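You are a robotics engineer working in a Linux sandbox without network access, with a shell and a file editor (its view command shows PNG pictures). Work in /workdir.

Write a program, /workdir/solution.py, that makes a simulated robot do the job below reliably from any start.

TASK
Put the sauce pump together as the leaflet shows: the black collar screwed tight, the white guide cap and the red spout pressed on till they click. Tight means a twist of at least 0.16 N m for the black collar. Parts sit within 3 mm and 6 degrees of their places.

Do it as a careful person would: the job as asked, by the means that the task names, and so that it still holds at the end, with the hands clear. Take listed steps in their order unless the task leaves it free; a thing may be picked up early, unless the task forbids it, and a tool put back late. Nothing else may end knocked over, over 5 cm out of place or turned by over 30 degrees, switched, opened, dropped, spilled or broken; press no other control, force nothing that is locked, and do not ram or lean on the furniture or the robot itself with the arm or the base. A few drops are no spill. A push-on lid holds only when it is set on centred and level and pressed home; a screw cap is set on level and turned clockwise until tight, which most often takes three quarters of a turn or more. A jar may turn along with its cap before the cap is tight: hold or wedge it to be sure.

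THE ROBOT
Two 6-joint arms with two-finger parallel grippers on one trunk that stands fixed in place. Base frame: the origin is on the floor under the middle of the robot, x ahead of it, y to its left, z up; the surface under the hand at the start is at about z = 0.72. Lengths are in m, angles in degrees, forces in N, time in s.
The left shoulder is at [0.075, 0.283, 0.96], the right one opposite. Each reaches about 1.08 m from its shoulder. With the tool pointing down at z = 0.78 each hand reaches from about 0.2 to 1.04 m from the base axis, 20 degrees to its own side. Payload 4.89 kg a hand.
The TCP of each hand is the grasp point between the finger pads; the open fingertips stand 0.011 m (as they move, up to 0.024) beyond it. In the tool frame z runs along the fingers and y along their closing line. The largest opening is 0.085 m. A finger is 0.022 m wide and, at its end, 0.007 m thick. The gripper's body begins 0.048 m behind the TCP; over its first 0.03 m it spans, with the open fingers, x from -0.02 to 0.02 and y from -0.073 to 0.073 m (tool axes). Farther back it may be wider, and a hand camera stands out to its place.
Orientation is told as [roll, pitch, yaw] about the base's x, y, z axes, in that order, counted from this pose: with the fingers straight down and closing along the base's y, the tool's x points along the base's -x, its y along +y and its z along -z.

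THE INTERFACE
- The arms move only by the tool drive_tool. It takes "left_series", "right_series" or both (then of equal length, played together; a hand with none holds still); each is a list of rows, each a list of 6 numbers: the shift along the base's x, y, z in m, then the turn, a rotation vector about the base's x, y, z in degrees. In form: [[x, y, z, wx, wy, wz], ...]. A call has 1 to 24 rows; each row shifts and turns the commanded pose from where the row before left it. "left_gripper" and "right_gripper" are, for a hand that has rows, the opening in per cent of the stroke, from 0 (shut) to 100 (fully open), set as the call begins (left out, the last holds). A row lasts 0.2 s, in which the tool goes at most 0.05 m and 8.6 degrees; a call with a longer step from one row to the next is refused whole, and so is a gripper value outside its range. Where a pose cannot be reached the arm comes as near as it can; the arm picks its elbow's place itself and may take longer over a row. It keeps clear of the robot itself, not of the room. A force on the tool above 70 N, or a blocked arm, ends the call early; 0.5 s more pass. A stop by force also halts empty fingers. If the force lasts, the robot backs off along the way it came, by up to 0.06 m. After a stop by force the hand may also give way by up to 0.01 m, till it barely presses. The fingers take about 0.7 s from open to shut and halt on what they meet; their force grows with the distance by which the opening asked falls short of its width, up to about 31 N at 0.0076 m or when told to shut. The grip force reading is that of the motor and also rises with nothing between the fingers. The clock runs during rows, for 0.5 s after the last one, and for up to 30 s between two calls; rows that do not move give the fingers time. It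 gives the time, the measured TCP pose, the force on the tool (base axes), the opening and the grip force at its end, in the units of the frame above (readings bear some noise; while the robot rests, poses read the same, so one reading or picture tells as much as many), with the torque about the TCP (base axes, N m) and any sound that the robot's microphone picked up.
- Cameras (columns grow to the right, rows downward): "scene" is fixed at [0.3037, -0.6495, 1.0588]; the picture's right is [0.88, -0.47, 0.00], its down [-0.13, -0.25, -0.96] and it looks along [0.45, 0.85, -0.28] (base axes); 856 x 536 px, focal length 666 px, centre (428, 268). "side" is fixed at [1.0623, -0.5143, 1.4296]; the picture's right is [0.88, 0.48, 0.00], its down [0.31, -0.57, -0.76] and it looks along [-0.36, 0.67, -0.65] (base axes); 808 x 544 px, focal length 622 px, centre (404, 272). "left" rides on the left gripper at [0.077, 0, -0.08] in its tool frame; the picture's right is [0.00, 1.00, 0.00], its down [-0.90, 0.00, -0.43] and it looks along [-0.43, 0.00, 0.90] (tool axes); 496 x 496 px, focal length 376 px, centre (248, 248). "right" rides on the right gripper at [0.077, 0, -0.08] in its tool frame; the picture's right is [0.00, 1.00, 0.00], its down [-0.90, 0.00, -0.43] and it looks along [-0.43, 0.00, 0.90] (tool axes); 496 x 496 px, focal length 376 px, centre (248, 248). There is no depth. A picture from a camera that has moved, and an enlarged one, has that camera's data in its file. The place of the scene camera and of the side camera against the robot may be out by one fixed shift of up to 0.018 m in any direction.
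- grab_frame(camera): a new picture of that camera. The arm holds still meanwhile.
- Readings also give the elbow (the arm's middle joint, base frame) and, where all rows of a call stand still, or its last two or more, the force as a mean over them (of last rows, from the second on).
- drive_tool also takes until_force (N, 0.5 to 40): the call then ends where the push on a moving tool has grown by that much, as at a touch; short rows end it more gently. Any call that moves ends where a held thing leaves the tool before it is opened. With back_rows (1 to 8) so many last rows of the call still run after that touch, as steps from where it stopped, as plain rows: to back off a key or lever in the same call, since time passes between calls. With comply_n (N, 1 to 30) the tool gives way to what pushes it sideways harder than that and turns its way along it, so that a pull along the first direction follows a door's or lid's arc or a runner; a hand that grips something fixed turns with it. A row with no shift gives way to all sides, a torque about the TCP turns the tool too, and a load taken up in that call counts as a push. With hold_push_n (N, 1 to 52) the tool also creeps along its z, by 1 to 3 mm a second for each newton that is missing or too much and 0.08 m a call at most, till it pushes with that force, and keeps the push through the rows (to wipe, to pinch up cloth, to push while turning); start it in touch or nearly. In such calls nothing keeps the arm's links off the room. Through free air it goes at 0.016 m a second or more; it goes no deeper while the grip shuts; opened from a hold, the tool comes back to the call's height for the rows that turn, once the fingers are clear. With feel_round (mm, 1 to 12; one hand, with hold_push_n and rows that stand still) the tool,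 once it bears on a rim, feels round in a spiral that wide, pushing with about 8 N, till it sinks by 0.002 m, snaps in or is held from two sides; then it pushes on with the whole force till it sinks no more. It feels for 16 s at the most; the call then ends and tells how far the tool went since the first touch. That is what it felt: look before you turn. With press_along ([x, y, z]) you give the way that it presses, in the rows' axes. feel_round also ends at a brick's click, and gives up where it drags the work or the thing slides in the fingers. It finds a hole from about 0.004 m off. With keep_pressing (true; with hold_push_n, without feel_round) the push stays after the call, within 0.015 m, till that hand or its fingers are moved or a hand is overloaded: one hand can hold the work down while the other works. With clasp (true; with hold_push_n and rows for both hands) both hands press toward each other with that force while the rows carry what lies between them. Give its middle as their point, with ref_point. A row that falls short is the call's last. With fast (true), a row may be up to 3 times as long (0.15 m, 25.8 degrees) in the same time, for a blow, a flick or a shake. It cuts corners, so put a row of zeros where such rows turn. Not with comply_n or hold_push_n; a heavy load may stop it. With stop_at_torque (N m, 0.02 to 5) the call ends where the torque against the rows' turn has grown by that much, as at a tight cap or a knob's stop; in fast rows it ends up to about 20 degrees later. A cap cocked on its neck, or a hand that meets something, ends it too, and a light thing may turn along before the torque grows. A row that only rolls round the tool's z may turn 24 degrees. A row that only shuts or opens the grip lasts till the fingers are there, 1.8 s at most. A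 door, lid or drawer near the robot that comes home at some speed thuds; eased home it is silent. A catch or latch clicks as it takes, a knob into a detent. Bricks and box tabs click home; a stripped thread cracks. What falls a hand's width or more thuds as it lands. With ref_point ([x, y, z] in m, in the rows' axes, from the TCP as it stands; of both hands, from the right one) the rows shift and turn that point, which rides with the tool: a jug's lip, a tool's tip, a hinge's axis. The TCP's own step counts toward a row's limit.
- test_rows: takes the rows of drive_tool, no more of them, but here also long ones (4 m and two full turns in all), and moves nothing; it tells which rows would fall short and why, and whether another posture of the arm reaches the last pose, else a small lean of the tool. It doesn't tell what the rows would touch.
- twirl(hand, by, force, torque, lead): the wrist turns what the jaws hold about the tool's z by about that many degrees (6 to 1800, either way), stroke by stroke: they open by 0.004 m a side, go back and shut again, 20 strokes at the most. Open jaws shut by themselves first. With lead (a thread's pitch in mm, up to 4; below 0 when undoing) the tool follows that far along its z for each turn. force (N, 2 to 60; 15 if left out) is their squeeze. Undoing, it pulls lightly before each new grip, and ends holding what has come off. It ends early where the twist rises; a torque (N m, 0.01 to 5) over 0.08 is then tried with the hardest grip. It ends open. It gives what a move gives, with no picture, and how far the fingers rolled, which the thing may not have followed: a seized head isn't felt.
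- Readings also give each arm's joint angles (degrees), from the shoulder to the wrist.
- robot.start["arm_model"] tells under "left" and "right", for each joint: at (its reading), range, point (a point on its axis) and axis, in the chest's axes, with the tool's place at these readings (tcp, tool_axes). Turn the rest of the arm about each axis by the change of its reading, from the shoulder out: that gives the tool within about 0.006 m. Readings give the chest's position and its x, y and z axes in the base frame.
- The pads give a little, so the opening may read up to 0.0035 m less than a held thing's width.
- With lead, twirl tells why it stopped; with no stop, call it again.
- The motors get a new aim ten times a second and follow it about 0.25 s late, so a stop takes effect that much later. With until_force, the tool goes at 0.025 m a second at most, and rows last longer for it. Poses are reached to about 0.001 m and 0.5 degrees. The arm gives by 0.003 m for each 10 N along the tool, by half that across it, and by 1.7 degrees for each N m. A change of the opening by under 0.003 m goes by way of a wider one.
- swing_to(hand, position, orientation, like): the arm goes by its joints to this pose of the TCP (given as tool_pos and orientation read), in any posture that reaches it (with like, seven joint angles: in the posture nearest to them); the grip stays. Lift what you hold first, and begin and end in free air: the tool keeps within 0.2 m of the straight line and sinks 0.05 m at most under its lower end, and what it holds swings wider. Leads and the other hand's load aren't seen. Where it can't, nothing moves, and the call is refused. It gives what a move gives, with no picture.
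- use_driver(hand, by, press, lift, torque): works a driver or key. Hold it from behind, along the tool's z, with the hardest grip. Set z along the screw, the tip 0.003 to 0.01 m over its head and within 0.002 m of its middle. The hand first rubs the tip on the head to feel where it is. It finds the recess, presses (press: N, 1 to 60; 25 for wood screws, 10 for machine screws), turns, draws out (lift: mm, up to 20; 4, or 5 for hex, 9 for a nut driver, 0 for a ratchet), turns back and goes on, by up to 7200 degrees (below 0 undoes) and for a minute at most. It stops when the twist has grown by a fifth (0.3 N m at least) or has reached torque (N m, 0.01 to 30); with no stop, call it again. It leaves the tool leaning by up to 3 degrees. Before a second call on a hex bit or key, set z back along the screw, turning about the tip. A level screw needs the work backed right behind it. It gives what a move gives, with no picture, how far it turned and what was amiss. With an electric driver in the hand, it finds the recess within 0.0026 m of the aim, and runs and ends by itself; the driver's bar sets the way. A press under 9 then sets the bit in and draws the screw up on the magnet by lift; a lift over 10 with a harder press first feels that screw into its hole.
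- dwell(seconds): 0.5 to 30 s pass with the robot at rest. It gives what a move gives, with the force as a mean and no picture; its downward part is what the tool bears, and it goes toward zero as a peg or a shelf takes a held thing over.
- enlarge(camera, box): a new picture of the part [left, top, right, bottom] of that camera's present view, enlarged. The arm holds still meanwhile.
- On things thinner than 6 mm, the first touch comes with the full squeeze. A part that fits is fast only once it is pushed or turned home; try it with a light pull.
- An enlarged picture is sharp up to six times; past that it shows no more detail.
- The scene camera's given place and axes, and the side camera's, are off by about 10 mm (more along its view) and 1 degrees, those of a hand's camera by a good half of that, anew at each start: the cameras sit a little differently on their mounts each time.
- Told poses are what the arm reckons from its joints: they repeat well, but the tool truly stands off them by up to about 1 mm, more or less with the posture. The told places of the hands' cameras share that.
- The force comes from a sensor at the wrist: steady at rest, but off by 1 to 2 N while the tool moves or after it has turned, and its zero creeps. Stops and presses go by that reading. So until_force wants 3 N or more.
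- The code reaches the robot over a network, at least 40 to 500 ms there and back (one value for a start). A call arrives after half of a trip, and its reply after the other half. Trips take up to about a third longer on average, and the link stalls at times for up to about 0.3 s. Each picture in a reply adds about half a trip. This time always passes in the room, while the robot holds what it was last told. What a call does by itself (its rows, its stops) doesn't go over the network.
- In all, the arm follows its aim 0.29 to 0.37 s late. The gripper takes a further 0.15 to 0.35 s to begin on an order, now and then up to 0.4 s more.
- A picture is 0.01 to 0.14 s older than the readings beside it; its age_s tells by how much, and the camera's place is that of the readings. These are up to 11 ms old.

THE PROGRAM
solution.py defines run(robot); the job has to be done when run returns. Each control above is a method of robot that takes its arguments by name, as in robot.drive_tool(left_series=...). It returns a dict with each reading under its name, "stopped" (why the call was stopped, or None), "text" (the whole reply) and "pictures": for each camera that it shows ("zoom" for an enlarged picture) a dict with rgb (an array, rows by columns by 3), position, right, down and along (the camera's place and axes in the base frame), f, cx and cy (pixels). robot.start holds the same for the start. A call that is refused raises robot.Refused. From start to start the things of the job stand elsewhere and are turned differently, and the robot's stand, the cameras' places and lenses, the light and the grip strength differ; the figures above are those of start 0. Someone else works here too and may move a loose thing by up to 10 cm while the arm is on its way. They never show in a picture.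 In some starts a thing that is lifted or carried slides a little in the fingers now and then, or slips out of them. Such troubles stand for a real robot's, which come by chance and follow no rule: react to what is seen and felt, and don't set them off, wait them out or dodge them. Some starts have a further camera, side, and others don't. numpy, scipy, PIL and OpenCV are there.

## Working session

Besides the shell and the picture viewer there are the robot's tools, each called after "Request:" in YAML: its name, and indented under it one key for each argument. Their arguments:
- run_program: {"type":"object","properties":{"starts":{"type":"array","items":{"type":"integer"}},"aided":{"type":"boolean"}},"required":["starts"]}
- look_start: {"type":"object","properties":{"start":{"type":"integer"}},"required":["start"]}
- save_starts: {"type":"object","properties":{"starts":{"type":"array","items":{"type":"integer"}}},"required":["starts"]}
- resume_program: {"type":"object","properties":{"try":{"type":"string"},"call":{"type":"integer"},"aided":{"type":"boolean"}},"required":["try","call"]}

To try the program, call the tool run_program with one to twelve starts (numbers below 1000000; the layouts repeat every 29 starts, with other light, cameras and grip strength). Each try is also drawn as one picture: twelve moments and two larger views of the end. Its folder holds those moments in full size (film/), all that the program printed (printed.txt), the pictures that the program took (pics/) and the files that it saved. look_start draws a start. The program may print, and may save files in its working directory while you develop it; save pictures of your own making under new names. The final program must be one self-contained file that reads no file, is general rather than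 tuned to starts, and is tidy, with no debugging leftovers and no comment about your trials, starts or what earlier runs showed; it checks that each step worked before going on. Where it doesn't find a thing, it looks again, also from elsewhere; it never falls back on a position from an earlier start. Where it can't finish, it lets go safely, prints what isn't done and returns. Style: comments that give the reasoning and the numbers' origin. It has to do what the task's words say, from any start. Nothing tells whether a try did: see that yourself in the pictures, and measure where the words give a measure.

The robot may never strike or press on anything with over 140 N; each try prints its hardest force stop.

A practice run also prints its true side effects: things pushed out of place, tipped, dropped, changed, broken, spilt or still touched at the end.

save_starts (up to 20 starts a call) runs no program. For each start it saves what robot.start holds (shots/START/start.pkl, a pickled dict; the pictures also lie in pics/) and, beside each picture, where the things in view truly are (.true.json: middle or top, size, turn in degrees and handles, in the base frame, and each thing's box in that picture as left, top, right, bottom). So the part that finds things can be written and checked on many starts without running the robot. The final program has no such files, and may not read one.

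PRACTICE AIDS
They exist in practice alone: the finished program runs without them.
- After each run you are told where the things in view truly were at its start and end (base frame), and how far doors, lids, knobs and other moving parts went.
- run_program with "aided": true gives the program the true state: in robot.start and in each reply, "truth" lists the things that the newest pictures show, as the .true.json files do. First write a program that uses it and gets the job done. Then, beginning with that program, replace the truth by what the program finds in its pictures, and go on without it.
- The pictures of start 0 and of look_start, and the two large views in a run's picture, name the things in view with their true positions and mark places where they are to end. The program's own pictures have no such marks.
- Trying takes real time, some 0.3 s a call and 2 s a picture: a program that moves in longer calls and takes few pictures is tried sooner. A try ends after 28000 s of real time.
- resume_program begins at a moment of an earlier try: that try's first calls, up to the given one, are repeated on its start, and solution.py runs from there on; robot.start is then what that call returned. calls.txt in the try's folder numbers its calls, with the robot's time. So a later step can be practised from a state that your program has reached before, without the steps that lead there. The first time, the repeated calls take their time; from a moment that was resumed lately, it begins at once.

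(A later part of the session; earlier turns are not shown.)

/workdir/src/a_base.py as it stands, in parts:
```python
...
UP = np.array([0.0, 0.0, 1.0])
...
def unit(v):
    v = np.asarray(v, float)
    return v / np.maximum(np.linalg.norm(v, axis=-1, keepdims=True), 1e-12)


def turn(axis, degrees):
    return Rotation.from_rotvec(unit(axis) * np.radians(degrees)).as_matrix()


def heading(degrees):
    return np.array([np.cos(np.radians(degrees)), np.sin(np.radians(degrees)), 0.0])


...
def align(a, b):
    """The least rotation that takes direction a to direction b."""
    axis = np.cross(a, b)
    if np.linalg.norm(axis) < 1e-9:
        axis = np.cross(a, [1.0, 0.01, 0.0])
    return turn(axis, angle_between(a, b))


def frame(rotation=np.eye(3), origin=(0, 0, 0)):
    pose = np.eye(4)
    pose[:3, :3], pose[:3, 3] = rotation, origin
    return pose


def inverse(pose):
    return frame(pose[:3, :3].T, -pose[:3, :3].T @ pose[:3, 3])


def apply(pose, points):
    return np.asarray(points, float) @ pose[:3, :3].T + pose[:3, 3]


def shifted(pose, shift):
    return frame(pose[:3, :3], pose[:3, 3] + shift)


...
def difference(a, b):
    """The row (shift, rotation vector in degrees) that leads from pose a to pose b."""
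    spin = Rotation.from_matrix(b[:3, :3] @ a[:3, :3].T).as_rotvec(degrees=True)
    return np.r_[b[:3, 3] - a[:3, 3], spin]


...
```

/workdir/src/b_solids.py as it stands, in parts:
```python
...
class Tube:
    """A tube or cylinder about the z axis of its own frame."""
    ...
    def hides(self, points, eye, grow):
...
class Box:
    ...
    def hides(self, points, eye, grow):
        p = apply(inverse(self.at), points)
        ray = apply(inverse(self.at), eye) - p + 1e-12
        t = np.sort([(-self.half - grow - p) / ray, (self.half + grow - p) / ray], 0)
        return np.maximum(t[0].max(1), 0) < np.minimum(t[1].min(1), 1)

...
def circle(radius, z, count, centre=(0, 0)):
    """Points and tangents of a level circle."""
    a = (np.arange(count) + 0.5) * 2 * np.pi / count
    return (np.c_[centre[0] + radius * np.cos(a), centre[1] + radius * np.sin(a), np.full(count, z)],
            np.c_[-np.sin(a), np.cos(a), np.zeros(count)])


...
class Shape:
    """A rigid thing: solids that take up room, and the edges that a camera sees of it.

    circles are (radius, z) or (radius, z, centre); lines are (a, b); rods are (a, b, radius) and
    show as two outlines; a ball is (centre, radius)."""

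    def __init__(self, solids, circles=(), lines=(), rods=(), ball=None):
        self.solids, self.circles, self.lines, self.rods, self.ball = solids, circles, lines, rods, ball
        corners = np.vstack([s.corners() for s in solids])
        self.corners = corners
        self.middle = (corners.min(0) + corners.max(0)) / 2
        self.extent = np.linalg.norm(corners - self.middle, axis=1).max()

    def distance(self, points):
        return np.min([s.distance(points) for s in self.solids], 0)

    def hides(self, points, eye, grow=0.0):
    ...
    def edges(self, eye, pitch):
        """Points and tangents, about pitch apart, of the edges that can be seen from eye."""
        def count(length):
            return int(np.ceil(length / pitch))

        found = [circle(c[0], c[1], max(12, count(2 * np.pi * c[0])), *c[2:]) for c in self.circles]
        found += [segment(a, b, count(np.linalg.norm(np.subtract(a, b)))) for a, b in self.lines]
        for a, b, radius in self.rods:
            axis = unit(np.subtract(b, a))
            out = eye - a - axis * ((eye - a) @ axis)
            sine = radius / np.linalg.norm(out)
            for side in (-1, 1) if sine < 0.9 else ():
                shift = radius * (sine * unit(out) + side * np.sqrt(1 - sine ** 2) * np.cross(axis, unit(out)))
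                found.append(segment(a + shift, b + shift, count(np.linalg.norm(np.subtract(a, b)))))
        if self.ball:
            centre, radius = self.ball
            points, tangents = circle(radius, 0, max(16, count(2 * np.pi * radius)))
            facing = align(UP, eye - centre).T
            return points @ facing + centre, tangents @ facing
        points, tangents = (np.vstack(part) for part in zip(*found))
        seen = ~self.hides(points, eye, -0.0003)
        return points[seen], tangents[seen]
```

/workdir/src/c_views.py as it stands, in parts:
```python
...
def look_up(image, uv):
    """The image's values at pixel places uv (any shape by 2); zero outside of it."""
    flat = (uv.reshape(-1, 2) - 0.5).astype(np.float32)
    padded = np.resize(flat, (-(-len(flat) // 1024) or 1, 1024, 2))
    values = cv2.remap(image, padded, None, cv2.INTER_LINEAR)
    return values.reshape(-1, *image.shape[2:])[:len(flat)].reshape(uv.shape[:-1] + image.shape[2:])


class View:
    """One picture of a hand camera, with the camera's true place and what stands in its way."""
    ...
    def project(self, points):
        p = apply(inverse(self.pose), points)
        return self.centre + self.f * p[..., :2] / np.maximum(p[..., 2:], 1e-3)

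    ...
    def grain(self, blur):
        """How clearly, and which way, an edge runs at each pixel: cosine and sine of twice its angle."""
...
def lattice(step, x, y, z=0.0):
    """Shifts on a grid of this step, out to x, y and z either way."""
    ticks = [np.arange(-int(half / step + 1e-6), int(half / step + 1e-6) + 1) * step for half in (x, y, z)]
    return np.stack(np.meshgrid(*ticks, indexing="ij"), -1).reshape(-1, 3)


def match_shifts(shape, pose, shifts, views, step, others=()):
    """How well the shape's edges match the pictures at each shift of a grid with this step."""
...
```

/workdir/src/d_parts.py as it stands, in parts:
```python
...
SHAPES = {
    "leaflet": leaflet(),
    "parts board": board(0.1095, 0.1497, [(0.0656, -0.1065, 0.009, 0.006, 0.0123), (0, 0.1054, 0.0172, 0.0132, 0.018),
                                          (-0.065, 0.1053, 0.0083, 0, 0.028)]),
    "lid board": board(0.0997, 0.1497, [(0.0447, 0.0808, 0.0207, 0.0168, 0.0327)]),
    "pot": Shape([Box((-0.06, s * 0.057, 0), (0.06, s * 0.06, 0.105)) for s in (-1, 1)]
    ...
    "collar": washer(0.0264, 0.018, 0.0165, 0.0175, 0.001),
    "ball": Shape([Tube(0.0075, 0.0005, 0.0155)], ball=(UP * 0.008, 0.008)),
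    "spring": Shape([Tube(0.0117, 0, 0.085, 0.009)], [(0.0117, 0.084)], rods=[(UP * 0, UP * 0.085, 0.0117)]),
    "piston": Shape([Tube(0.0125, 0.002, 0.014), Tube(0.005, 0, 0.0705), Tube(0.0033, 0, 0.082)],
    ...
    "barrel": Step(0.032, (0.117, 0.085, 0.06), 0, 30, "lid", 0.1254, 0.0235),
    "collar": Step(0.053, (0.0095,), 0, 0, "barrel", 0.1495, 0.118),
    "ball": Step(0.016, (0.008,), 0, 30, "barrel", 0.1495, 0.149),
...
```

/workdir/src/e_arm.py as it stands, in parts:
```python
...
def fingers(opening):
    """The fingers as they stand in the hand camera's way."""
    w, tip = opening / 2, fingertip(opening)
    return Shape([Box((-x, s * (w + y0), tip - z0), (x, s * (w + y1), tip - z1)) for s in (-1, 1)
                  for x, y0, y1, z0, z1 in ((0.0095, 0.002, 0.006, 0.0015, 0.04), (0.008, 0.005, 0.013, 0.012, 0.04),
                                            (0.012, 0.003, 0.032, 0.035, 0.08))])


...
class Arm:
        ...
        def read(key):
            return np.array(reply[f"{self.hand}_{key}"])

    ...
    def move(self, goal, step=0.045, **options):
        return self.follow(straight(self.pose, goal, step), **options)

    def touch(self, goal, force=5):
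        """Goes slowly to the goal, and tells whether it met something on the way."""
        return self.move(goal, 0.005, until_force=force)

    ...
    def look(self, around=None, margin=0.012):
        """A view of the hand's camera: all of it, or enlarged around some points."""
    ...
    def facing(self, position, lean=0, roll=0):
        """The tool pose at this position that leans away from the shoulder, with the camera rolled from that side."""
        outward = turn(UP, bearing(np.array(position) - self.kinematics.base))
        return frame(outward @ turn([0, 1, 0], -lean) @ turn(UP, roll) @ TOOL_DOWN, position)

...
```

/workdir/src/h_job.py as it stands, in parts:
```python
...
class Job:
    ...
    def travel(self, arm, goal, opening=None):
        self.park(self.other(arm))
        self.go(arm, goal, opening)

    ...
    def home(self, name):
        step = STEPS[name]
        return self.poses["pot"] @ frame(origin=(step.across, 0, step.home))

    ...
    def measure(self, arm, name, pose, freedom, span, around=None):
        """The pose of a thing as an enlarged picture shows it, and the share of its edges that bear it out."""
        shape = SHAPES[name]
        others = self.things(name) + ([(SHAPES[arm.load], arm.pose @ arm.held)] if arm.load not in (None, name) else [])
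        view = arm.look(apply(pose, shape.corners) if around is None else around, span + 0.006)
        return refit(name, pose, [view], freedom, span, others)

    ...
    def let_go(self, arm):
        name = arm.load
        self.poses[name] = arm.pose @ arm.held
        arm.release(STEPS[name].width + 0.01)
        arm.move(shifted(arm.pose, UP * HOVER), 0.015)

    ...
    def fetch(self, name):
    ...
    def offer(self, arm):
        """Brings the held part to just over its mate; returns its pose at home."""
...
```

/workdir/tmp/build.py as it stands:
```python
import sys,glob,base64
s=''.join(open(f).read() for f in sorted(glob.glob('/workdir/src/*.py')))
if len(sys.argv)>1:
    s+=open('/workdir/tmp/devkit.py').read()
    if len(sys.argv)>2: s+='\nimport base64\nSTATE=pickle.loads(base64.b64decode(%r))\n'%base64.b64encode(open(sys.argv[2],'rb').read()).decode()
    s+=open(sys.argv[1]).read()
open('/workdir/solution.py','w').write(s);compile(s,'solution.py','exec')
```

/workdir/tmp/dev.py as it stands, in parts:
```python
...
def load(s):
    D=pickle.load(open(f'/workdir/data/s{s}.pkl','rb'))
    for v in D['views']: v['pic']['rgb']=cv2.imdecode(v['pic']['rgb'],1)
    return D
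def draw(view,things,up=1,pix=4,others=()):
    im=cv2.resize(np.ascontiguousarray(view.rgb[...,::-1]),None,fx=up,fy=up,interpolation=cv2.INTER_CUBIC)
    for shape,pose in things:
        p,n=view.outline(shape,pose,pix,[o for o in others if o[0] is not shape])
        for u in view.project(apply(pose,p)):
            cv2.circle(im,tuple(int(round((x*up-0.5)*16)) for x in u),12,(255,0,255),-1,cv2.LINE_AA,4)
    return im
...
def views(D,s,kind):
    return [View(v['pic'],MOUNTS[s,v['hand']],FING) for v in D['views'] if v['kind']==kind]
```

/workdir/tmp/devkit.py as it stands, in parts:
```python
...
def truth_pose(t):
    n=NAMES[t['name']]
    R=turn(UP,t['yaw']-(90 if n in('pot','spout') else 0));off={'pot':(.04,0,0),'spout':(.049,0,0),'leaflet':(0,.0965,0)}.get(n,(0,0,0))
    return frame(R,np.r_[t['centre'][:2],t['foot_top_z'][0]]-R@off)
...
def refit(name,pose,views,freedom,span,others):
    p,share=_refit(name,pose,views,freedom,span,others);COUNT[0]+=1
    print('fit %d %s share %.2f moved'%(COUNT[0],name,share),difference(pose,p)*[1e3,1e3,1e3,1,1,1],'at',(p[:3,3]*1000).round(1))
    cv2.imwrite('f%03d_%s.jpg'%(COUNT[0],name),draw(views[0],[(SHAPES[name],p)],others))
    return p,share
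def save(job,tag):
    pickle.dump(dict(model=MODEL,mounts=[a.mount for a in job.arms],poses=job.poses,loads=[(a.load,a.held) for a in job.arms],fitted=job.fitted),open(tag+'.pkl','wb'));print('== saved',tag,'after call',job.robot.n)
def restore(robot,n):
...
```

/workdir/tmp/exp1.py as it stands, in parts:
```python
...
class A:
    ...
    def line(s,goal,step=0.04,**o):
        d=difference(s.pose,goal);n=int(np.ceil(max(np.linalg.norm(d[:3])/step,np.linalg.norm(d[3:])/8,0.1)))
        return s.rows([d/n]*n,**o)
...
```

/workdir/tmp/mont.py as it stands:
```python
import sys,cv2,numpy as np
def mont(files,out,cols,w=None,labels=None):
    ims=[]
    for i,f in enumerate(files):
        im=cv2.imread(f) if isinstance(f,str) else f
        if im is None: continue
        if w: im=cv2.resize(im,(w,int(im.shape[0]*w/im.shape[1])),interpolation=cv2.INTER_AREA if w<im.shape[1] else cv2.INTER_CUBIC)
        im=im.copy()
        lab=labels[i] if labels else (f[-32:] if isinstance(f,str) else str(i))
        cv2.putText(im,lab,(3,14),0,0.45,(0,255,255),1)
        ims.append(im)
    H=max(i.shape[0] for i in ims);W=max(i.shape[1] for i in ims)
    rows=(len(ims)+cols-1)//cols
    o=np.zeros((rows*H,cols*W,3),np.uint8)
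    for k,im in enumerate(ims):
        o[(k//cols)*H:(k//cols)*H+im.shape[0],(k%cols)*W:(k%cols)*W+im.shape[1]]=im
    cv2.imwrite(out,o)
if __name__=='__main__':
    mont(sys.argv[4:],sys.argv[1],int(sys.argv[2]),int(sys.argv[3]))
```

Request:
resume_program:
  try: "010_start0"
  call: 78
  aided: true

```text
start 0: the program crashed; ended at 258 s after 24 calls; force stops 0; side effects: none; picture: runs/011_start0/film.png
truly, at the start (base frame, m): sauce pot middle [0.823, 0.162, 0.772], turned 72.0 degrees; square pot lid middle [0.715, 0.45, 0.742], turned 178.0 degrees; pump barrel middle [0.666, 0.342, 0.791], turned -65.0 degrees; drip cup middle [0.943, 0.337, 0.735], turned -97.0 degrees; valve ball middle [0.9, -0.055, 0.736], turned 73.0 degrees; return spring middle [0.766, -0.128, 0.77], turned -16.0 degrees; blue piston middle [0.724, -0.146, 0.769], turned -87.0 degrees; yellow portion ring middle [0.962, -0.039, 0.727], turned 85.0 degrees; black collar middle [0.888, -0.157, 0.737], turned 59.0 degrees; white guide cap middle [0.718, -0.063, 0.734], turned 100.0 degrees; red spout middle [0.667, -0.247, 0.733], turned -50.0 degrees; pump parts board middle [0.75, -0.085, 0.734], turned -90.0 degrees; pot lid board middle [0.75, 0.395, 0.736], turned -90.0 degrees; sauce board middle [0.755, -0.19, 0.614], turned -90.0 degrees
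truly, at the end (base frame, m): sauce pot middle [0.823, 0.162, 0.772], turned 72.0 degrees; square pot lid middle [0.785, 0.174, 0.831], turned 163.0 degrees; pump barrel middle [0.785, 0.174, 0.807], turned -77.0 degrees; drip cup middle [0.943, 0.337, 0.735], turned -97.0 degrees; valve ball middle [0.785, 0.174, 0.758], turned -174.0 degrees; return spring middle [0.766, -0.128, 0.77], turned -16.0 degrees; blue piston middle [0.724, -0.146, 0.769], turned -87.0 degrees; yellow portion ring middle [0.962, -0.039, 0.727], turned 85.0 degrees; black collar middle [0.785, 0.174, 0.844], turned 30.0 degrees; white guide cap middle [0.718, -0.063, 0.734], turned 100.0 degrees; red spout middle [0.667, -0.247, 0.733], turned -50.0 degrees; pot lid board middle [0.75, 0.395, 0.736], turned -90.0 degrees; pump parts board middle [0.75, -0.085, 0.734], turned -90.0 degrees; leaflet middle [1.12, 0.223, 0.853], turned -94.0 degrees
twist at the wrist rose to the torque asked for', 'fingers rolled': 308.0, 'strokes': 4}
4202, 1.0999]
right_orientation: [-0.3, -0.1, -0.1]
right_ft_force: [1.2, 3.8, -0.4]
right_mean force: [1.18, 3.62, -0.24]
right_torque: [-0.47, 0.18, 0.02]
right_opening: 0.0627
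right_finger_force: 0.1
right_joint angles: [-21.7, -21.8, 0.0, 113.7, 92.1, 90.2, -21.6]
right_elbow: [-0.0841, -0.355, 1.355]
chest position: [0.0001, 0.0, 0.96]
chest axes: [[1.0, 0.0, 0.0], [0.0, 1.0, 0.0], [0.0, 0.0, 1.0]]
fingers rolled: 308.0
strokes: 4
stopped: the twist at the wrist rose to the torque asked for
  #81 t223 drive_tool l [0.7847, 0.174, 0.9229] F [0.4, -0.8, 1.8] T [0.14, 0.05, -0.01] o 0.0668 {}
fit 1 collar share 0.50 moved [-0.12  0.04 -4.29 -0.25  0.42  0.  ] at [785.3 173.5 833.7]
== saved a after call 82
fit 2 ball share 0.67 moved [ 0.66 -0.24  0.13  0.01  0.02 -0.  ] at [900.7 -55.2 728.1]
fit 3 barrel share 0.68 moved [ 0.47  1.01  0.93  0.   -0.   -0.  ] at [785.7 174.5 744.2]
fit 4 ball share 0.70 moved [-0.    0.22  0.66 -0.04 -0.02  0.  ] at [785.3 173.6 925.2]
  #100 t255 drive_tool r [0.7849, 0.1736, 0.898] F [0.0, 0.4, 0.1] T [-0.06, 0.01, 0.0] o 0.016 {}
ball hit False z 0.1495
  #101 t256 drive_tool r [0.7849, 0.1736, 0.8981] F [0.04, 0.71, 0.32] T [-0.16, 0.0, -0.02] o 0.0264 {'heard': 'thud'}
  #102 t258 drive_tool r [0.7854, 0.1738, 0.9573] F [-0.1, 0.4, -0.5] T [-0.04, -0.02, -0.02] o 0.0264 {}
Traceback (most recent call last):
  File "solution.py", line 1143, in run
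    eye=job.home('barrel')[:3,3]+UP*.126;t=arm.facing(eye+UP*.04);t=shifted(t,(eye-apply(t,arm.mount[:3,3]))*[1,1,0]);job.travel(arm,t);arm.look(eye[None]-UP*.01,.02)
                                                                                                                      ~~~~~~~~~~^^^^^^^
  File "solution.py", line 926, in travel
    self.go(arm, goal, opening)
    ~~~~~~~^^^^^^^^^^^^^^^^^^^^
  File "solution.py", line 916, in go
    arm.follow(route(arm, goal, things, arm.opening if opening is None else opening), opening=opening)
               ~~~~~^^^^^^^^^^^^^^^^^^^^^^^^^^^^^^^^^^^^^^^^^^^^^^^^^^^^^^^^^^^^^^^^
  File "solution.py", line 784, in route
    raise Trouble(f"the {arm.hand} arm has no free way")
<run_path>.Trouble: the right arm has no free way
```

```bash
cd /workdir; grep -v "^right_\|^left_" runs/011_start0/printed.txt | head -8 | cut -c1-300; tail -2 runs/011_start0/calls.txt
sed -i 's/"barrel", 0.1495, 0.118)/"barrel", 0.1495, 0.115)/' src/d_parts.py
cat > tmp/exp3.py <<'E'
def seat(job,arm,pose,force=5,extra=.004):
    name=arm.load
    hit=arm.touch(shifted(pose,-UP*extra)@inverse(arm.held),force)
    print(name,'hit',hit,'z',round((arm.pose@arm.held)[2,3]-job.poses['pot'][2,3],4))
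def bore(job):
    arm=job.arms[0]
    eye=job.home('barrel')[:3,3]+UP*.126;t=arm.facing(eye+UP*.04);t=shifted(t,(eye-apply(t,arm.mount[:3,3]))*[1,1,0]);job.travel(arm,t);cv2.imwrite('bore%d.jpg'%job.robot.n,arm.look(eye[None]-UP*.01,.02).rgb[...,::-1])
def run(robot):
    robot,job=restore(robot,102);job.poses['ball']=shifted(job.home('barrel'),UP*.006)
    bore(job)
    for name in('spring','piston'):
        arm=job.fetch(name)
        if name=='spring': pickle.dump((arm.look(apply(arm.pose@arm.held,SHAPES[name].corners)),arm.pose@arm.held),open('springview.pkl','wb')) if 0 else cv2.imwrite('spring.png',arm.look(apply(arm.pose@arm.held,SHAPES[name].corners)).rgb[...,::-1])
        pose=job.offer(arm);robot.verbose=True
        if name=='spring': seat(job,arm,pose,extra=0)
        else:
            seat(job,arm,pose,3,extra=-.01);robot.dwell(seconds=.5)
            for i in range(6): arm.move(shifted(arm.pose,-UP*.004));robot.dwell(seconds=.5);print((arm.pose@arm.held)[2,3]-.72)
            arm.move(shifted(arm.pose,UP*.012))
        job.let_go(arm);robot.verbose=False
        if name=='spring': job.poses[name]=shifted(job.home('barrel'),UP*.006);bore(job)
        else: job.poses[name]=job.measure(arm,name,job.home(name),[.001,.001,.005,3,3,1],.002)[0]
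        save(job,name)
E
python3 tmp/build.py tmp/exp3.py runs/011_start0/a.pkl
```

```text
  #79 t222 twirl l [0.7848, 0.1742, 0.8631] F [0.37, -0.58, 2.2] T [0.12, 0.04, 0.0] o 0.0668 {'stopped': 'the twist at the wrist rose to the torque asked for', 'fingers rolled': 308.0, 'strokes': 4}
4202, 1.0999]
chest position: [0.0001, 0.0, 0.96]
chest axes: [[1.0, 0.0, 0.0], [0.0, 1.0, 0.0], [0.0, 0.0, 1.0]]
fingers rolled: 308.0
strokes: 4
stopped: the twist at the wrist rose to the torque asked for
  #81 t223 drive_tool l [0.7847, 0.174, 0.9229] F [0.4, -0.8, 1.8] T [0.14, 0.05, -0.01] o 0.0668 {}
101 256.2 s drive_tool
102 257.7 s drive_tool
```

Request:
resume_program:
  try: "011_start0"
  call: 102
  aided: true

```text
start 0: the program ran to its end; ended at 336 s after 58 calls; force stops 0; side effects: none; picture: runs/012_start0/film.png
truly, at the start (base frame, m): sauce pot middle [0.823, 0.162, 0.772], turned 72.0 degrees; square pot lid middle [0.715, 0.45, 0.742], turned 178.0 degrees; pump barrel middle [0.666, 0.342, 0.791], turned -65.0 degrees; drip cup middle [0.943, 0.337, 0.735], turned -97.0 degrees; valve ball middle [0.9, -0.055, 0.736], turned 73.0 degrees; return spring middle [0.766, -0.128, 0.77], turned -16.0 degrees; blue piston middle [0.724, -0.146, 0.769], turned -87.0 degrees; yellow portion ring middle [0.962, -0.039, 0.727], turned 85.0 degrees; black collar middle [0.888, -0.157, 0.737], turned 59.0 degrees; white guide cap middle [0.718, -0.063, 0.734], turned 100.0 degrees; red spout middle [0.667, -0.247, 0.733], turned -50.0 degrees; pump parts board middle [0.75, -0.085, 0.734], turned -90.0 degrees; pot lid board middle [0.75, 0.395, 0.736], turned -90.0 degrees; sauce board middle [0.755, -0.19, 0.614], turned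 -90.0 degrees
truly, at the end (base frame, m): sauce pot middle [0.823, 0.162, 0.772], turned 72.0 degrees; square pot lid middle [0.784, 0.174, 0.831], turned 162.0 degrees; pump barrel middle [0.784, 0.174, 0.807], turned -80.0 degrees; drip cup middle [0.943, 0.337, 0.735], turned -97.0 degrees; valve ball middle [0.784, 0.174, 0.758], turned -136.0 degrees; return spring middle [0.839, 0.056, 0.737], turned -53.0 degrees; blue piston middle [0.782, 0.174, 0.808], turned -58.0 degrees; yellow portion ring middle [0.962, -0.039, 0.727], turned 85.0 degrees; black collar middle [0.784, 0.174, 0.844], turned 29.0 degrees; white guide cap middle [0.718, -0.063, 0.734], turned 100.0 degrees; red spout middle [0.667, -0.247, 0.733], turned -50.0 degrees; pot lid board middle [0.75, 0.395, 0.736], turned -90.0 degrees; pump parts board middle [0.75, -0.085, 0.734], turned -90.0 degrees; leaflet middle [1.12, 0.223, 0.853], turned -94.0 degrees
#124 t293 drive_tool l [0.7841, 0.1752, 1.0155] F [-0.2, 0.1, -0.8] T [-0.04, -0.05, -0.01] o 0.0337 {}
== saved spring after call 126
  #127 t299 drive_tool l [0.7245, -0.1458, 0.8619] F [-0.1, 0.2, 0.4] T [-0.04, -0.03, 0.02] o 0.0264 {'heard': 'thud'}
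fit 4 piston share 0.79 moved [ 0.01 -0.3  -0.18 -0.02  0.04  0.  ] at [ 724.  -146.3  727.8]
fit 5 barrel share 0.68 moved [-1.16 -0.21 -0.08  0.   -0.    0.  ] at [783.9 173.6 743.5]
fit 6 piston share 0.79 moved [-0.07 -0.29 -0.43 -0.08  0.09  0.  ] at [785.4 173.2 924. ]
  #143 t320 drive_tool l [0.7835, 0.174, 0.9179] F [-0.2, 0.0, -0.2] T [0.0, -0.02, 0.01] o 0.01 {}
piston hit False z 0.1249
  #144 t321 dwell l [0.7835, 0.1739, 0.9181] F [-0.16, 0.01, -0.17] T [0.01, 0.02, 0.01] o 0.01 {}
  #145 t321 drive_tool l [0.7836, 0.174, 0.9137] F [0.2, 0.3, -0.3] T [-0.04, 0.02, 0.0] o 0.01 {}
  #146 t322 dwell l [0.7836, 0.174, 0.9138] F [0.12, 0.15, -0.34] T [0.0, 0.0, -0.01] o 0.01 {}
0.12069869138946321
  #147 t323 drive_tool l [0.7837, 0.1739, 0.91] F [0.1, 0.0, 0.0] T [0.0, 0.02, 0.02] o 0.01 {}
  #148 t324 dwell l [0.7836, 0.1739, 0.9101] F [-0.11, 0.02, 0.03] T [-0.02, -0.05, 0.01] o 0.01 {}
0.11699953110535555
  #149 t325 drive_tool l [0.7836, 0.1738, 0.9057] F [0.3, 0.2, 0.1] T [-0.03, 0.04, -0.01] o 0.01 {}
  #150 t326 dwell l [0.7837, 0.1738, 0.9058] F [0.28, 0.2, -0.03] T [-0.03, 0.03, 0.01] o 0.01 {}
0.1126986913894632
  #151 t327 drive_tool l [0.7836, 0.1738, 0.9016] F [0.1, 0.0, -0.8] T [0.0, 0.01, 0.0] o 0.01 {}
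  #152 t328 dwell l [0.7837, 0.1738, 0.9017] F [-0.18, -0.06, -0.69] T [0.0, -0.03, -0.01] o 0.01 {}
0.10859869138946321
  #153 t329 drive_tool l [0.7837, 0.1738, 0.8981] F [-0.3, -0.1, -0.1] T [0.01, -0.06, -0.01] o 0.01 {}
  #154 t330 dwell l [0.7836, 0.1738, 0.898] F [-0.28, -0.05, -0.03] T [0.02, -0.02, 0.0] o 0.01 {}
0.10509971566560117
  #155 t331 drive_tool l [0.7839, 0.174, 0.8941] F [0.0, -0.1, 1.3] T [0.01, -0.07, -0.01] o 0.01 {}
  #156 t332 dwell l [0.7839, 0.174, 0.8941] F [0.65, -0.03, 1.34] T [0.01, -0.06, -0.01] o 0.01 {}
0.10109971566560116
  #157 t333 drive_tool l [0.7835, 0.1741, 0.9051] F [0.3, 0.1, -1.2] T [0.0, 0.05, -0.01] o 0.01 {}
  #158 t334 drive_tool l [0.7836, 0.1741, 0.9052] F [0.09, 0.36, -0.72] T [-0.02, 0.01, 0.0] o 0.0196 {}
  #159 t336 drive_tool l [0.7837, 0.1738, 0.9659] F [-0.6, 0.2, -0.4] T [-0.02, -0.09, -0.02] o 0.0196 {}
fit 7 piston share 0.16 moved [-0.16  0.33 -2.3  -0.54 -1.12  0.  ] at [785.2 173.8 832.7]
== saved piston after call 160
```

```bash
cd /workdir; head -12 runs/012_start0/printed.txt | cut -c1-300; cd runs/012_start0; ls; python3 ../../tmp/mont.py ../../tmp/m1.png 4 400 bore*.jpg spring.png f001*.jpg f002*.jpg f003*.jpg f005*.jpg f006*.jpg
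```

```text
fit 1 spring share 0.56 moved [ 2.05 -1.76 -0.27 -0.47 -0.48 -0.  ] at [ 768.1 -129.8  727.7]
fit 2 barrel share 0.68 moved [-0.22  0.35  0.3  -0.    0.01 -0.  ] at [785.1 173.8 743.6]
fit 3 spring share 0.60 moved [ 0.44 -0.25  0.55  0.73  0.05 -0.  ] at [785.1 173.5 925.1]
  #122 t290 drive_tool l [0.7842, 0.1753, 0.9553] F [-0.3, -0.1, 0.6] T [0.0, -0.05, 0.01] o 0.0236 {'stopped': 'hand): the force on the tool changed by as much as was asked'}
spring hit True z 0.1502
  #123 t291 drive_tool l [0.7842, 0.1753, 0.9553] F [-0.45, 0.06, 0.11] T [-0.01, -0.07, 0.0] o 0.0332 {}
  #124 t293 drive_tool l [0.7841, 0.1752, 1.0155] F [-0.2, 0.1, -0.8] T [-0.04, -0.05, -0.01] o 0.0337 {}
== saved spring after call 126
  #127 t299 drive_tool l [0.7245, -0.1458, 0.8619] F [-0.1, 0.2, 0.4] T [-0.04, -0.03, 0.02] o 0.0264 {'heard': 'thud'}
fit 4 piston share 0.79 moved [ 0.01 -0.3  -0.18 -0.02  0.04  0.  ] at [ 724.  -146.3  727.8]
fit 5 barrel share 0.68 moved [-1.16 -0.21 -0.08  0.   -0.    0.  ] at [783.9 173.6 743.5]
fit 6 piston share 0.79 moved [-0.07 -0.29 -0.43 -0.08  0.09  0.  ] at [785.4 173.2 924. ]
bore104.jpg
bore125.jpg
calls.txt
f001_spring.jpg
f002_barrel.jpg
f003_spring.jpg
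f004_piston.jpg
f005_barrel.jpg
f006_piston.jpg
f007_piston.jpg
film
film.png
pics
piston.pkl
printed.txt
solution.py
spring.pkl
spring.png
```

View /workdir/tmp/m1.png

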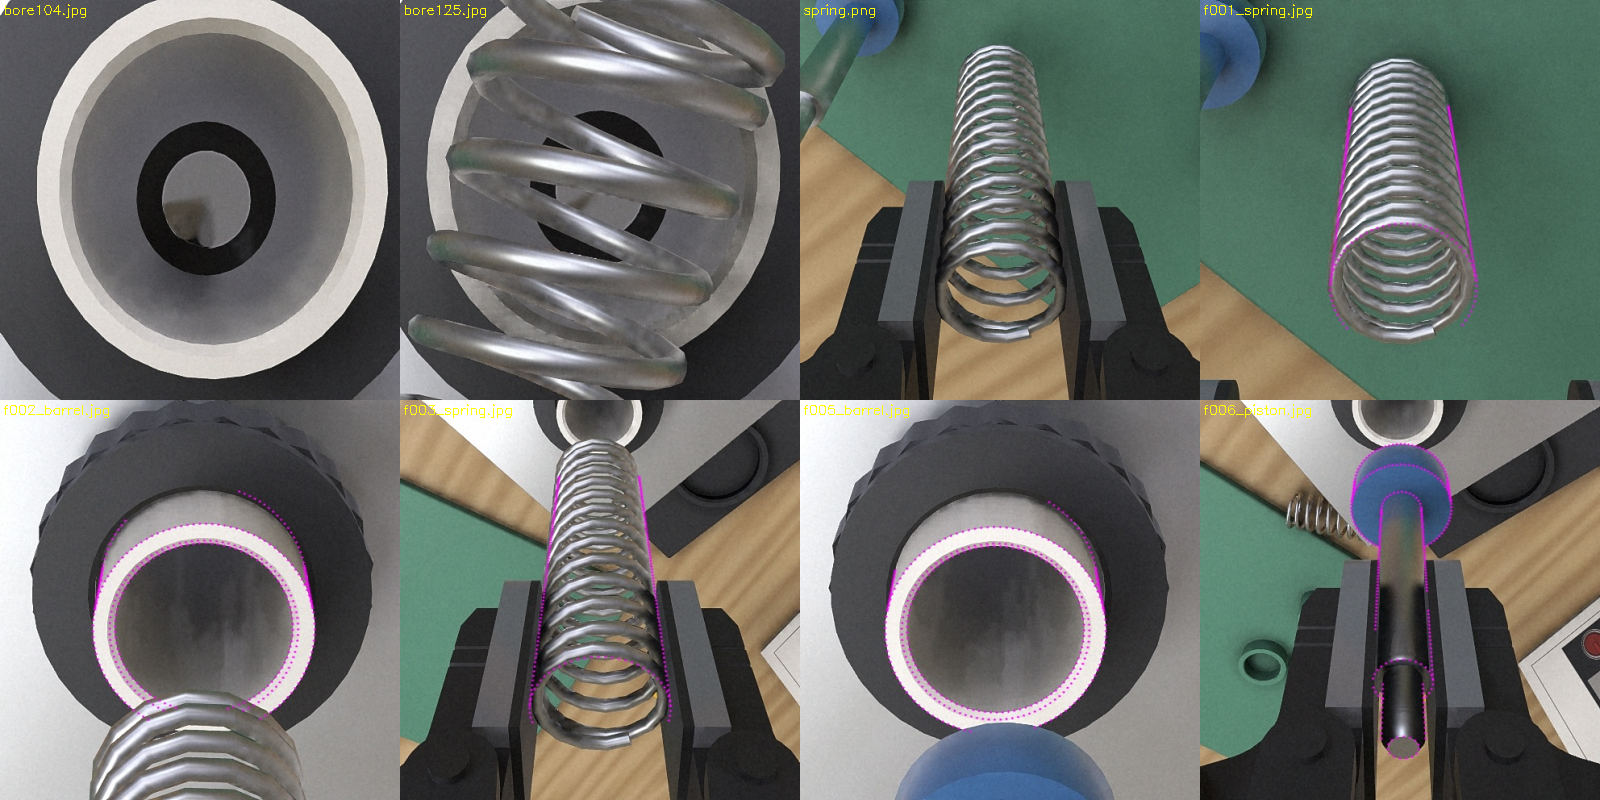

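```bash
cd /workdir; python3 - <<'E'
s=open('/workdir/src/b_solids.py').read()
s=s.replace('''    circles are (radius, z) or (radius, z, centre); lines are (a, b); rods are (a, b, radius) and
    show as two outlines; a ball is (centre, radius)."""

    def __init__(self, solids, circles=(), lines=(), rods=(), ball=None):
        self.solids, self.circles, self.lines, self.rods, self.ball = solids, circles, lines, rods, ball
''','''    circles are (radius, z) or (radius, z, centre); lines are (a, b); rods are (a, b, radius) and
    show as two outlines."""

    def __init__(self, solids, circles=(), lines=(), rods=()):
        self.solids, self.circles, self.lines, self.rods = solids, circles, lines, rods
''')
s=s.replace('''        if self.ball:
            centre, radius = self.ball
            points, tangents = circle(radius, 0, max(16, count(2 * np.pi * radius)))
            facing = align(UP, eye - centre).T
            return points @ facing + centre, tangents @ facing
''','')
s+='''

class Ball(Shape):
    def __init__(self, radius):
        super().__init__([Tube(0.94 * radius, 0.06 * radius, 1.94 * radius)])
        self.radius = radius

    def edges(self, eye, pitch):
        points, tangents = circle(self.radius, 0, max(16, int(2 * np.pi * self.radius / pitch)))
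        facing = align(UP, eye - self.middle).T
        return points @ facing + self.middle, tangents @ facing


class Coil(Shape):
    """A right-handed coil; radius and length are those of the wire's middle line."""

    def __init__(self, radius, length, turns, wire, foot):
        super().__init__([Tube(radius + wire, 0, length + 2 * foot, radius - wire)])
        self.radius, self.length, self.turns, self.wire, self.foot = radius, length, turns, wire, foot

    def edges(self, eye, pitch):
        a = np.linspace(0, 2 * np.pi * self.turns, int(self.turns * np.clip(np.pi * 0.0108 / pitch, 7, 24)))
        rise = self.length / a[-1]
        middle = np.c_[self.radius * np.cos(a), self.radius * np.sin(a), self.foot + rise * a]
        tangents = unit(np.c_[-np.sin(a), np.cos(a), np.full(len(a), rise / self.radius)])
        aside = self.wire * unit(np.cross(tangents, eye - middle))
        # The far side shows only in glimpses, except through the open end.
        seen = np.tile(~self.hides(middle + 2 * self.wire * unit(eye - middle), eye, -0.8 * self.wire), 2)
        return np.vstack([middle + aside, middle - aside])[seen], np.vstack([tangents, tangents])[seen]
'''
open('/workdir/src/b_solids.py','w').write(s)
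s=open('/workdir/src/d_parts.py').read()
s=s.replace('Shape([Tube(0.0075, 0.0005, 0.0155)], ball=(UP * 0.008, 0.008))','Ball(0.008)')
s=s.replace('Shape([Tube(0.0117, 0, 0.085, 0.009)], [(0.0117, 0.084)], rods=[(UP * 0, UP * 0.085, 0.0117)])','Coil(0.0107, 0.083, 13, 0.001, 0.001)')
open('/workdir/src/d_parts.py','w').write(s)
E
cat >> tmp/dev.py <<'E'
_draw0=draw
exec(open('/workdir/tmp/devkit.py').read().split('_refit=refit')[0]);draw=_draw0
import json
def runview(path,mount,opening=None):
    j=json.load(open(path[:-4]+'.json'));j['rgb']=cv2.imread(path)[...,::-1].copy()
    return View(j,mount,[(fingers(opening),np.eye(4))] if opening else [])
E
cat runs/012_start0/pics/$(ls runs/012_start0/pics | grep zoom.json | head -1); ls runs/012_start0/pics | grep png | tail -14
cat > tmp/t9.py <<'E'
exec(open('tmp/dev.py').read())
DS={s:load(s) for s in (0,1,3,4,5,6,7,8,9,10,11,12,13,15,16,17)}
res={}
for s,D in list(DS.items())[:6]:
    t=D['truth']['return spring'];e=truth_pose(t);V=views(D,s,'return spring')[:2]
    g=lattice(.0005,.002,.002)
    for hand in (1,-1):
      for turns in (11,11.5,12,12.5,13,13.5,14,15):
        c=Coil(.0107,.083*hand,turns,.001,.001 if hand>0 else .084);c.solids=SHAPES['spring'].solids;c.middle=SHAPES['spring'].middle
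        sc=[match_shifts(c,e@frame(turn(UP,y)),g,V,.0005).max() for y in range(0,360,30)]
        res.setdefault((hand,turns),[]).append((round(max(sc),2),30*int(np.argmax(sc))))
for k,v in res.items(): print(k,[(float(a),b) for a,b in v])
E
python3 tmp/t9.py
```

```text
{"position": [0.7868, 0.1737, 0.9901], "right": [0.3159, 0.9488, -0.0004], "down": [0.8577, -0.2853, 0.4277], "along": [0.4057, -0.1354, -0.9039], "f": 1391.6, "cx": 248.0, "cy": 903.2, "age_s": 0.046}132_zoom.png
134_zoom.png
142_zoom.png
144_zoom.png
145_zoom.png
155_zoom.png
157_zoom.png
167_zoom.png
168_zoom.png
191_zoom.png
(1, 11) [(0.57, 30), (0.72, 90), (0.7, 60), (0.69, 210), (0.62, 60), (0.75, 210)]
(1, 11.5) [(0.55, 210), (0.72, 240), (0.7, 240), (0.69, 180), (0.63, 0), (0.74, 90)]
(1, 12) [(0.54, 150), (0.74, 60), (0.71, 60), (0.7, 120), (0.63, 60), (0.76, 210)]
(1, 12.5) [(0.57, 90), (0.75, 120), (0.7, 330), (0.7, 60), (0.64, 90), (0.75, 300)]
(1, 13) [(0.55, 180), (0.74, 0), (0.72, 240), (0.7, 270), (0.62, 0), (0.73, 300)]
(1, 13.5) [(0.54, 330), (0.72, 240), (0.69, 90), (0.69, 180), (0.61, 150), (0.74, 90)]
(1, 14) [(0.54, 180), (0.71, 300), (0.7, 240), (0.69, 30), (0.62, 180), (0.74, 270)]
(1, 15) [(0.55, 180), (0.72, 330), (0.69, 270), (0.69, 150), (0.61, 60), (0.75, 150)]
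(-1, 11) [(0.54, 90), (0.75, 120), (0.69, 0), (0.67, 120), (0.61, 210), (0.74, 300)]
(-1, 11.5) [(0.55, 270), (0.73, 330), (0.7, 300), (0.68, 180), (0.62, 180), (0.73, 180)]
(-1, 12) [(0.56, 180), (0.77, 120), (0.72, 30), (0.68, 150), (0.62, 90), (0.77, 300)]
(-1, 12.5) [(0.55, 30), (0.75, 330), (0.73, 120), (0.69, 330), (0.63, 300), (0.75, 180)]
(-1, 13) [(0.54, 330), (0.75, 210), (0.7, 330), (0.69, 60), (0.6, 270), (0.73, 120)]
(-1, 13.5) [(0.54, 30), (0.73, 330), (0.7, 0), (0.67, 0), (0.62, 180), (0.73, 300)]
(-1, 14) [(0.52, 270), (0.74, 330), (0.7, 300), (0.68, 180), (0.6, 30), (0.73, 0)]
(-1, 15) [(0.55, 330), (0.73, 210), (0.69, 300), (0.68, 60), (0.62, 150), (0.72, 30)]
```

```bash
cd /workdir; cat > tmp/t9.py <<'E'
exec(open('tmp/dev.py').read())
DS={s:load(s) for s in (0,1,3,4,5,6,7,8)}
res={}
def ridge(v):
    g=v.rgb.min(2).astype(np.float32);return cv2.GaussianBlur(g,(0,0),1.2)-cv2.GaussianBlur(g,(0,0),6)
for s,D in DS.items():
    t=D['truth']['return spring'];e=truth_pose(t);V=views(D,s,'return spring')[:2];Rg=[ridge(v) for v in V]
    g=lattice(.0005,.0015,.0015)
    for hand in (1,-1):
      for turns in (11,11.5,12,12.5,13,13.5,14,15):
        a=np.linspace(0,turns*2*np.pi,300);sc=[]
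        for y in range(0,360,20):
            P=apply(e@frame(turn(UP,y)),np.c_[.0107*np.cos(a),hand*.0107*np.sin(a),.001+.083*a/a[-1]])
            sc.append(np.mean([look_up(r,v.project(P[None]+g[:,None])).mean(1).max() for v,r in zip(V,Rg)]))
        res.setdefault((hand,turns),[]).append((round(max(sc),1),20*int(np.argmax(sc))))
for k,v in res.items(): print(k,'%.1f'%np.mean([a for a,b in v]),[(round(float(a)),b) for a,b in v])
E
python3 tmp/t9.py
```

```text
(1, 11) 7.6 [(6, 20), (11, 40), (5, 220), (9, 60), (6, 320), (6, 180), (7, 320), (11, 40)]
(1, 11.5) 9.5 [(6, 180), (13, 180), (10, 180), (10, 220), (6, 300), (10, 100), (8, 160), (11, 240)]
(1, 12) 14.5 [(15, 20), (20, 80), (13, 180), (18, 100), (11, 60), (14, 240), (13, 340), (13, 240)]
(1, 12.5) 17.5 [(24, 200), (23, 320), (12, 0), (22, 280), (13, 320), (13, 40), (18, 260), (14, 280)]
(1, 13) 10.4 [(10, 20), (14, 180), (8, 240), (13, 340), (7, 300), (10, 100), (11, 140), (12, 300)]
(1, 13.5) 7.8 [(5, 300), (12, 120), (5, 180), (9, 280), (6, 340), (6, 100), (9, 0), (10, 80)]
(1, 14) 7.6 [(7, 0), (11, 220), (5, 240), (9, 300), (5, 140), (6, 280), (8, 200), (10, 340)]
(1, 15) 6.4 [(6, 80), (10, 0), (4, 320), (7, 340), (4, 280), (5, 280), (6, 280), (10, 340)]
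(-1, 11) 6.8 [(5, 320), (10, 220), (4, 320), (8, 180), (5, 80), (6, 200), (6, 320), (10, 200)]
(-1, 11.5) 8.6 [(6, 160), (12, 120), (8, 120), (10, 280), (6, 20), (10, 320), (8, 260), (10, 300)]
(-1, 12) 13.1 [(14, 340), (16, 180), (12, 340), (17, 300), (8, 100), (13, 340), (13, 320), (13, 80)]
(-1, 12.5) 15.1 [(17, 100), (17, 40), (11, 140), (21, 200), (12, 300), (13, 200), (16, 140), (14, 180)]
(-1, 13) 9.1 [(7, 220), (12, 60), (6, 0), (12, 60), (7, 180), (9, 60), (8, 20), (11, 120)]
(-1, 13.5) 6.9 [(5, 160), (11, 140), (4, 0), (8, 20), (4, 60), (7, 320), (6, 240), (10, 120)]
(-1, 14) 7.0 [(6, 220), (9, 40), (4, 140), (8, 80), (5, 180), (6, 80), (8, 140), (10, 220)]
(-1, 15) 6.0 [(5, 240), (8, 20), (3, 220), (7, 80), (4, 180), (5, 100), (5, 80), (9, 220)]
```

```bash
cd /workdir; cat > tmp/v1.py <<'E'
exec(open('tmp/dev.py').read())
ims=[]
for s in (2,14):
    D=load(s);t=D['truth']['return spring'];print(t)
    for v in views(D,s,'return spring')[:2]:
        # rectify onto the level through the axis
        c=np.array(t['centre']);best=None
        for y in range(0,180,1):
            P=c+np.outer(np.linspace(-.04,.04,60),heading(y));sc=look_up(np.abs(v.grain(0)).sum(2),v.project(P[None]+np.outer(np.linspace(-.008,.008,5),heading(y+90))[:,None])).mean()
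            if best is None or sc>best[0]: best=(sc,y)
        y=best[1];xs,ys=np.meshgrid(np.arange(-.05,.05,.0001),np.arange(-.016,.016,.0001))
        im=look_up(v.rgb,v.project(c+xs[...,None]*heading(y)-ys[...,None]*heading(y+90)))[...,::-1].copy()
        for k in range(0,1000,50): cv2.line(im,(k,0),(k,8 if k%100 else 16),(0,255,255),1)
        ims.append(im);print(y,v.eye-c)
mont(ims,'tmp/m1.png',1)
E
python3 tmp/v1.py
```

```text
{'name': 'return spring', 'centre': [0.621, -0.218, 0.731], 'size': [0.024, 0.023, 0.085], 'yaw': 41.0, 'tilt': 90, 'foot_top_z': [0.716, 0.746]}
130 [-0.19  0.    0.46]
{'name': 'return spring', 'centre': [0.439, -0.153, 0.731], 'size': [0.024, 0.023, 0.085], 'yaw': 137.0, 'tilt': 90, 'foot_top_z': [0.716, 0.746]}
49 [-0.1   0.16  0.47]
51 [-0.   -0.06  0.45]
```

View /workdir/tmp/m1.png

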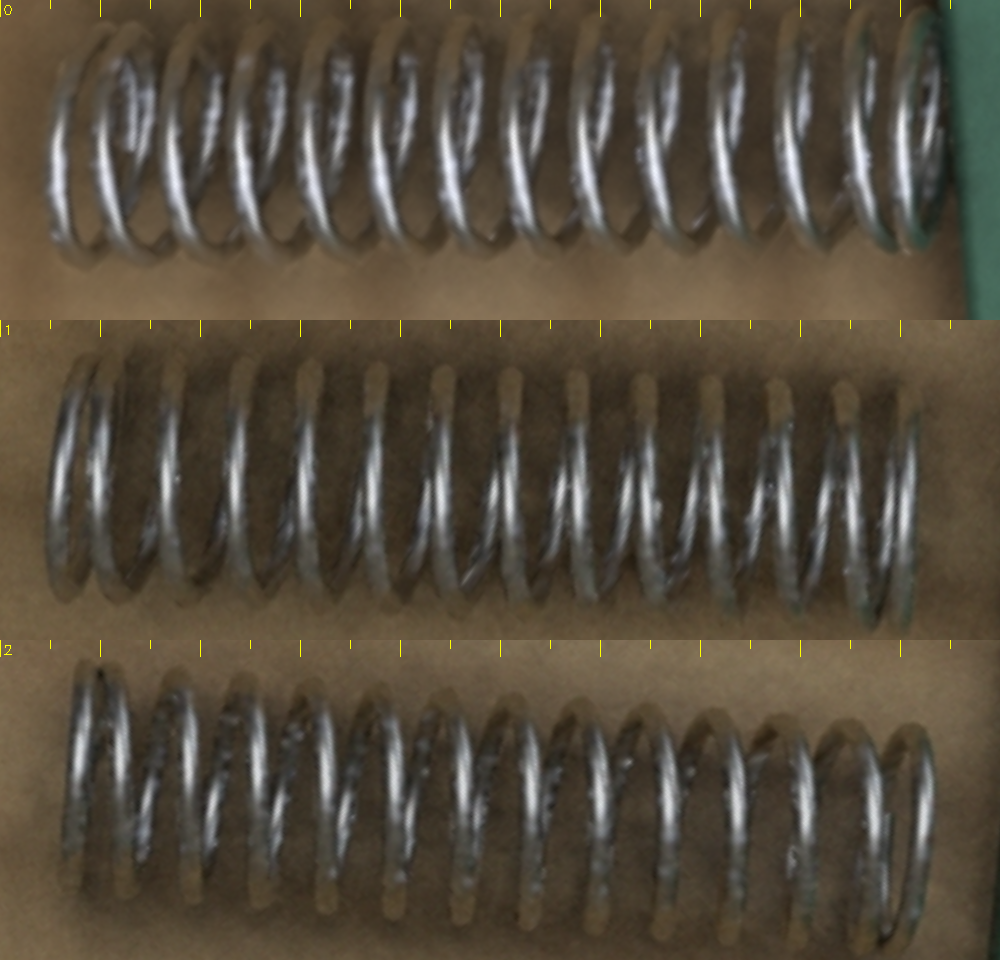

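```bash
cd /workdir; python3 - <<'E'
s=open('/workdir/src/b_solids.py').read()
s=s[:s.index('\n\nclass Coil')]
open('/workdir/src/b_solids.py','w').write(s)
s=open('/workdir/src/d_parts.py').read()
s=s.replace('Coil(0.0107, 0.083, 13, 0.001, 0.001),','''Shape([Tube(0.0117, 0.0015, 0.0832, 0.0097), Tube(0.0108, 0, 0.002, 0.0106)],
                    [(0.0117, 0.0015), (0.0117, 0.0834), (0.0096, 0.083)], rods=[(UP * 0.0015, UP * 0.0834, 0.0117)]),''')
open('/workdir/src/d_parts.py','w').write(s)
E
cat > tmp/t9.py <<'E'
exec(open('tmp/dev.py').read())
S=pickle.load(open('runs/012_start0/spring.pkl','rb'));ims=[]
e=frame(origin=(.766,-.128,.728))
v=runview('runs/012_start0/pics/134_zoom.png',S['mounts'][0],.04)
for d in ((0,0),(.003,0),(-.003,.002),(0,-.004)):
    p,sh=refit('spring',shifted(e,(*d,0)),[v],[.004,.004,.001,2,2,3],.005,[]);print(difference(e,p)*[1e3,1e3,1e3,1,1,1],sh)
ims.append(draw(v,[(SHAPES['spring'],p)]))
for s in range(20):
    D=load(s);t=D['truth']['return spring']
    if t['tilt']: continue
    e=truth_pose(t)
    for v in views(D,s,'return spring')[:2]:
        p,sh=refit('spring',shifted(e,(.002,-.002,0)),[v],[.004,.004,.0005,1,1,3],.005,[]);print(s,difference(e,p)*[1e3,1e3,1e3,1,1,1],'%.2f'%sh)
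    if len(ims)<8: ims.append(draw(v,[(SHAPES['spring'],p)]))
mont(ims,'tmp/m1.png',4,400)
E
python3 tmp/t9.py
```

```text
[ 0.2  -0.29 -0.29 -0.13 -0.32  0.  ] 0.5704609155654907
[ 0.25 -0.32 -0.45 -0.1  -0.35  0.  ] 0.5793198943138123
[ 0.63 -0.67  0.11 -0.11 -0.23  0.  ] 0.5822612047195435
[ 0.62 -0.68  0.17 -0.08 -0.34 -0.  ] 0.6157832145690918
0 [ 2.46  0.23 -0.03 -0.22 -0.4  -0.  ] 0.74
0 [ 0.78  0.08  0.01 -0.2   0.38 -0.  ] 0.65
1 [ 1.31 -2.14 -0.05 -0.31 -0.45  0.  ] 0.66
1 [ 0.63 -0.59  0.    0.02 -0.12  0.  ] 0.74
3 [-1.17 -0.17 -0.05  0.23 -0.23  0.  ] 0.61
3 [-0.39  0.37 -0.03  0.47 -0.44 -0.  ] 0.66
4 [ 1.17 -0.11 -0.02 -0.27 -0.7  -0.  ] 0.77
4 [-0.18 -0.71  0.04 -0.48 -0.1  -0.  ] 0.81
5 [-0.01 -0.08 -0.   -0.35  0.36  0.  ] 0.69
5 [-1.02  0.47 -0.01 -0.19 -0.18 -0.  ] 0.60
6 [-1.61 -0.4  -0.04 -0.57 -0.18 -0.  ] 0.67
7 [ 2.38  0.11 -0.01  0.23 -0.55  0.  ] 0.75
7 [ 1.32 -1.02  0.02 -0.08 -0.17 -0.  ] 0.78
8 [ 0.01  0.48 -0.04  0.29 -0.29  0.  ] 0.76
8 [ 0.44  0.16 -0.04 -0.19 -0.11  0.  ] 0.48
9 [-0.11  0.68  0.03  0.16  0.23 -0.  ] 0.62
9 [ 0.55  0.93 -0.03 -0.12 -0.05  0.  ] 0.62
10 [ 0.31 -0.03  0.01 -0.3   0.29  0.  ] 0.68
10 [-0.5   1.94  0.01  0.21  0.17 -0.  ] 0.72
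11 [ 2.79 -2.17  0.03 -0.18  0.12 -0.  ] 0.72
11 [ 1.69 -0.16  0.   -0.36 -0.2  -0.  ] 0.61
12 [-1.62 -0.3  -0.11 -0.14 -0.58  0.  ] 0.68
12 [ 0.15  0.75 -0.03 -0.09  0.49  0.  ] 0.64
13 [-0.09  0.43 -0.01  0.13 -0.73 -0.  ] 0.83
13 [ 1.42  0.67 -0.02 -0.3  -0.03 -0.  ] 0.70
15 [ 0.73 -0.45 -0.04 -0.27 -0.55 -0.  ] 0.56
15 [ 0.38 -0.57  0.01  0.47  0.18  0.  ] 0.75
16 [ 1.39 -1.77  0.01  0.08  0.38 -0.  ] 0.78
16 [ 0.64 -1.21 -0.03  0.46 -0.38  0.  ] 0.72
17 [ 0.91 -1.81 -0.01 -0.05 -0.27 -0.  ] 0.67
17 [ 0.79  2.21 -0.06  0.12  0.1   0.  ] 0.63
18 [-0.67 -0.07 -0.02 -0.46  0.02 -0.  ] 0.70
19 [ 0.01  0.51  0.01  0.19  0.13 -0.  ] 0.73
19 [-0.86 -1.76  0.04  0.02  0.08 -0.  ] 0.69
```

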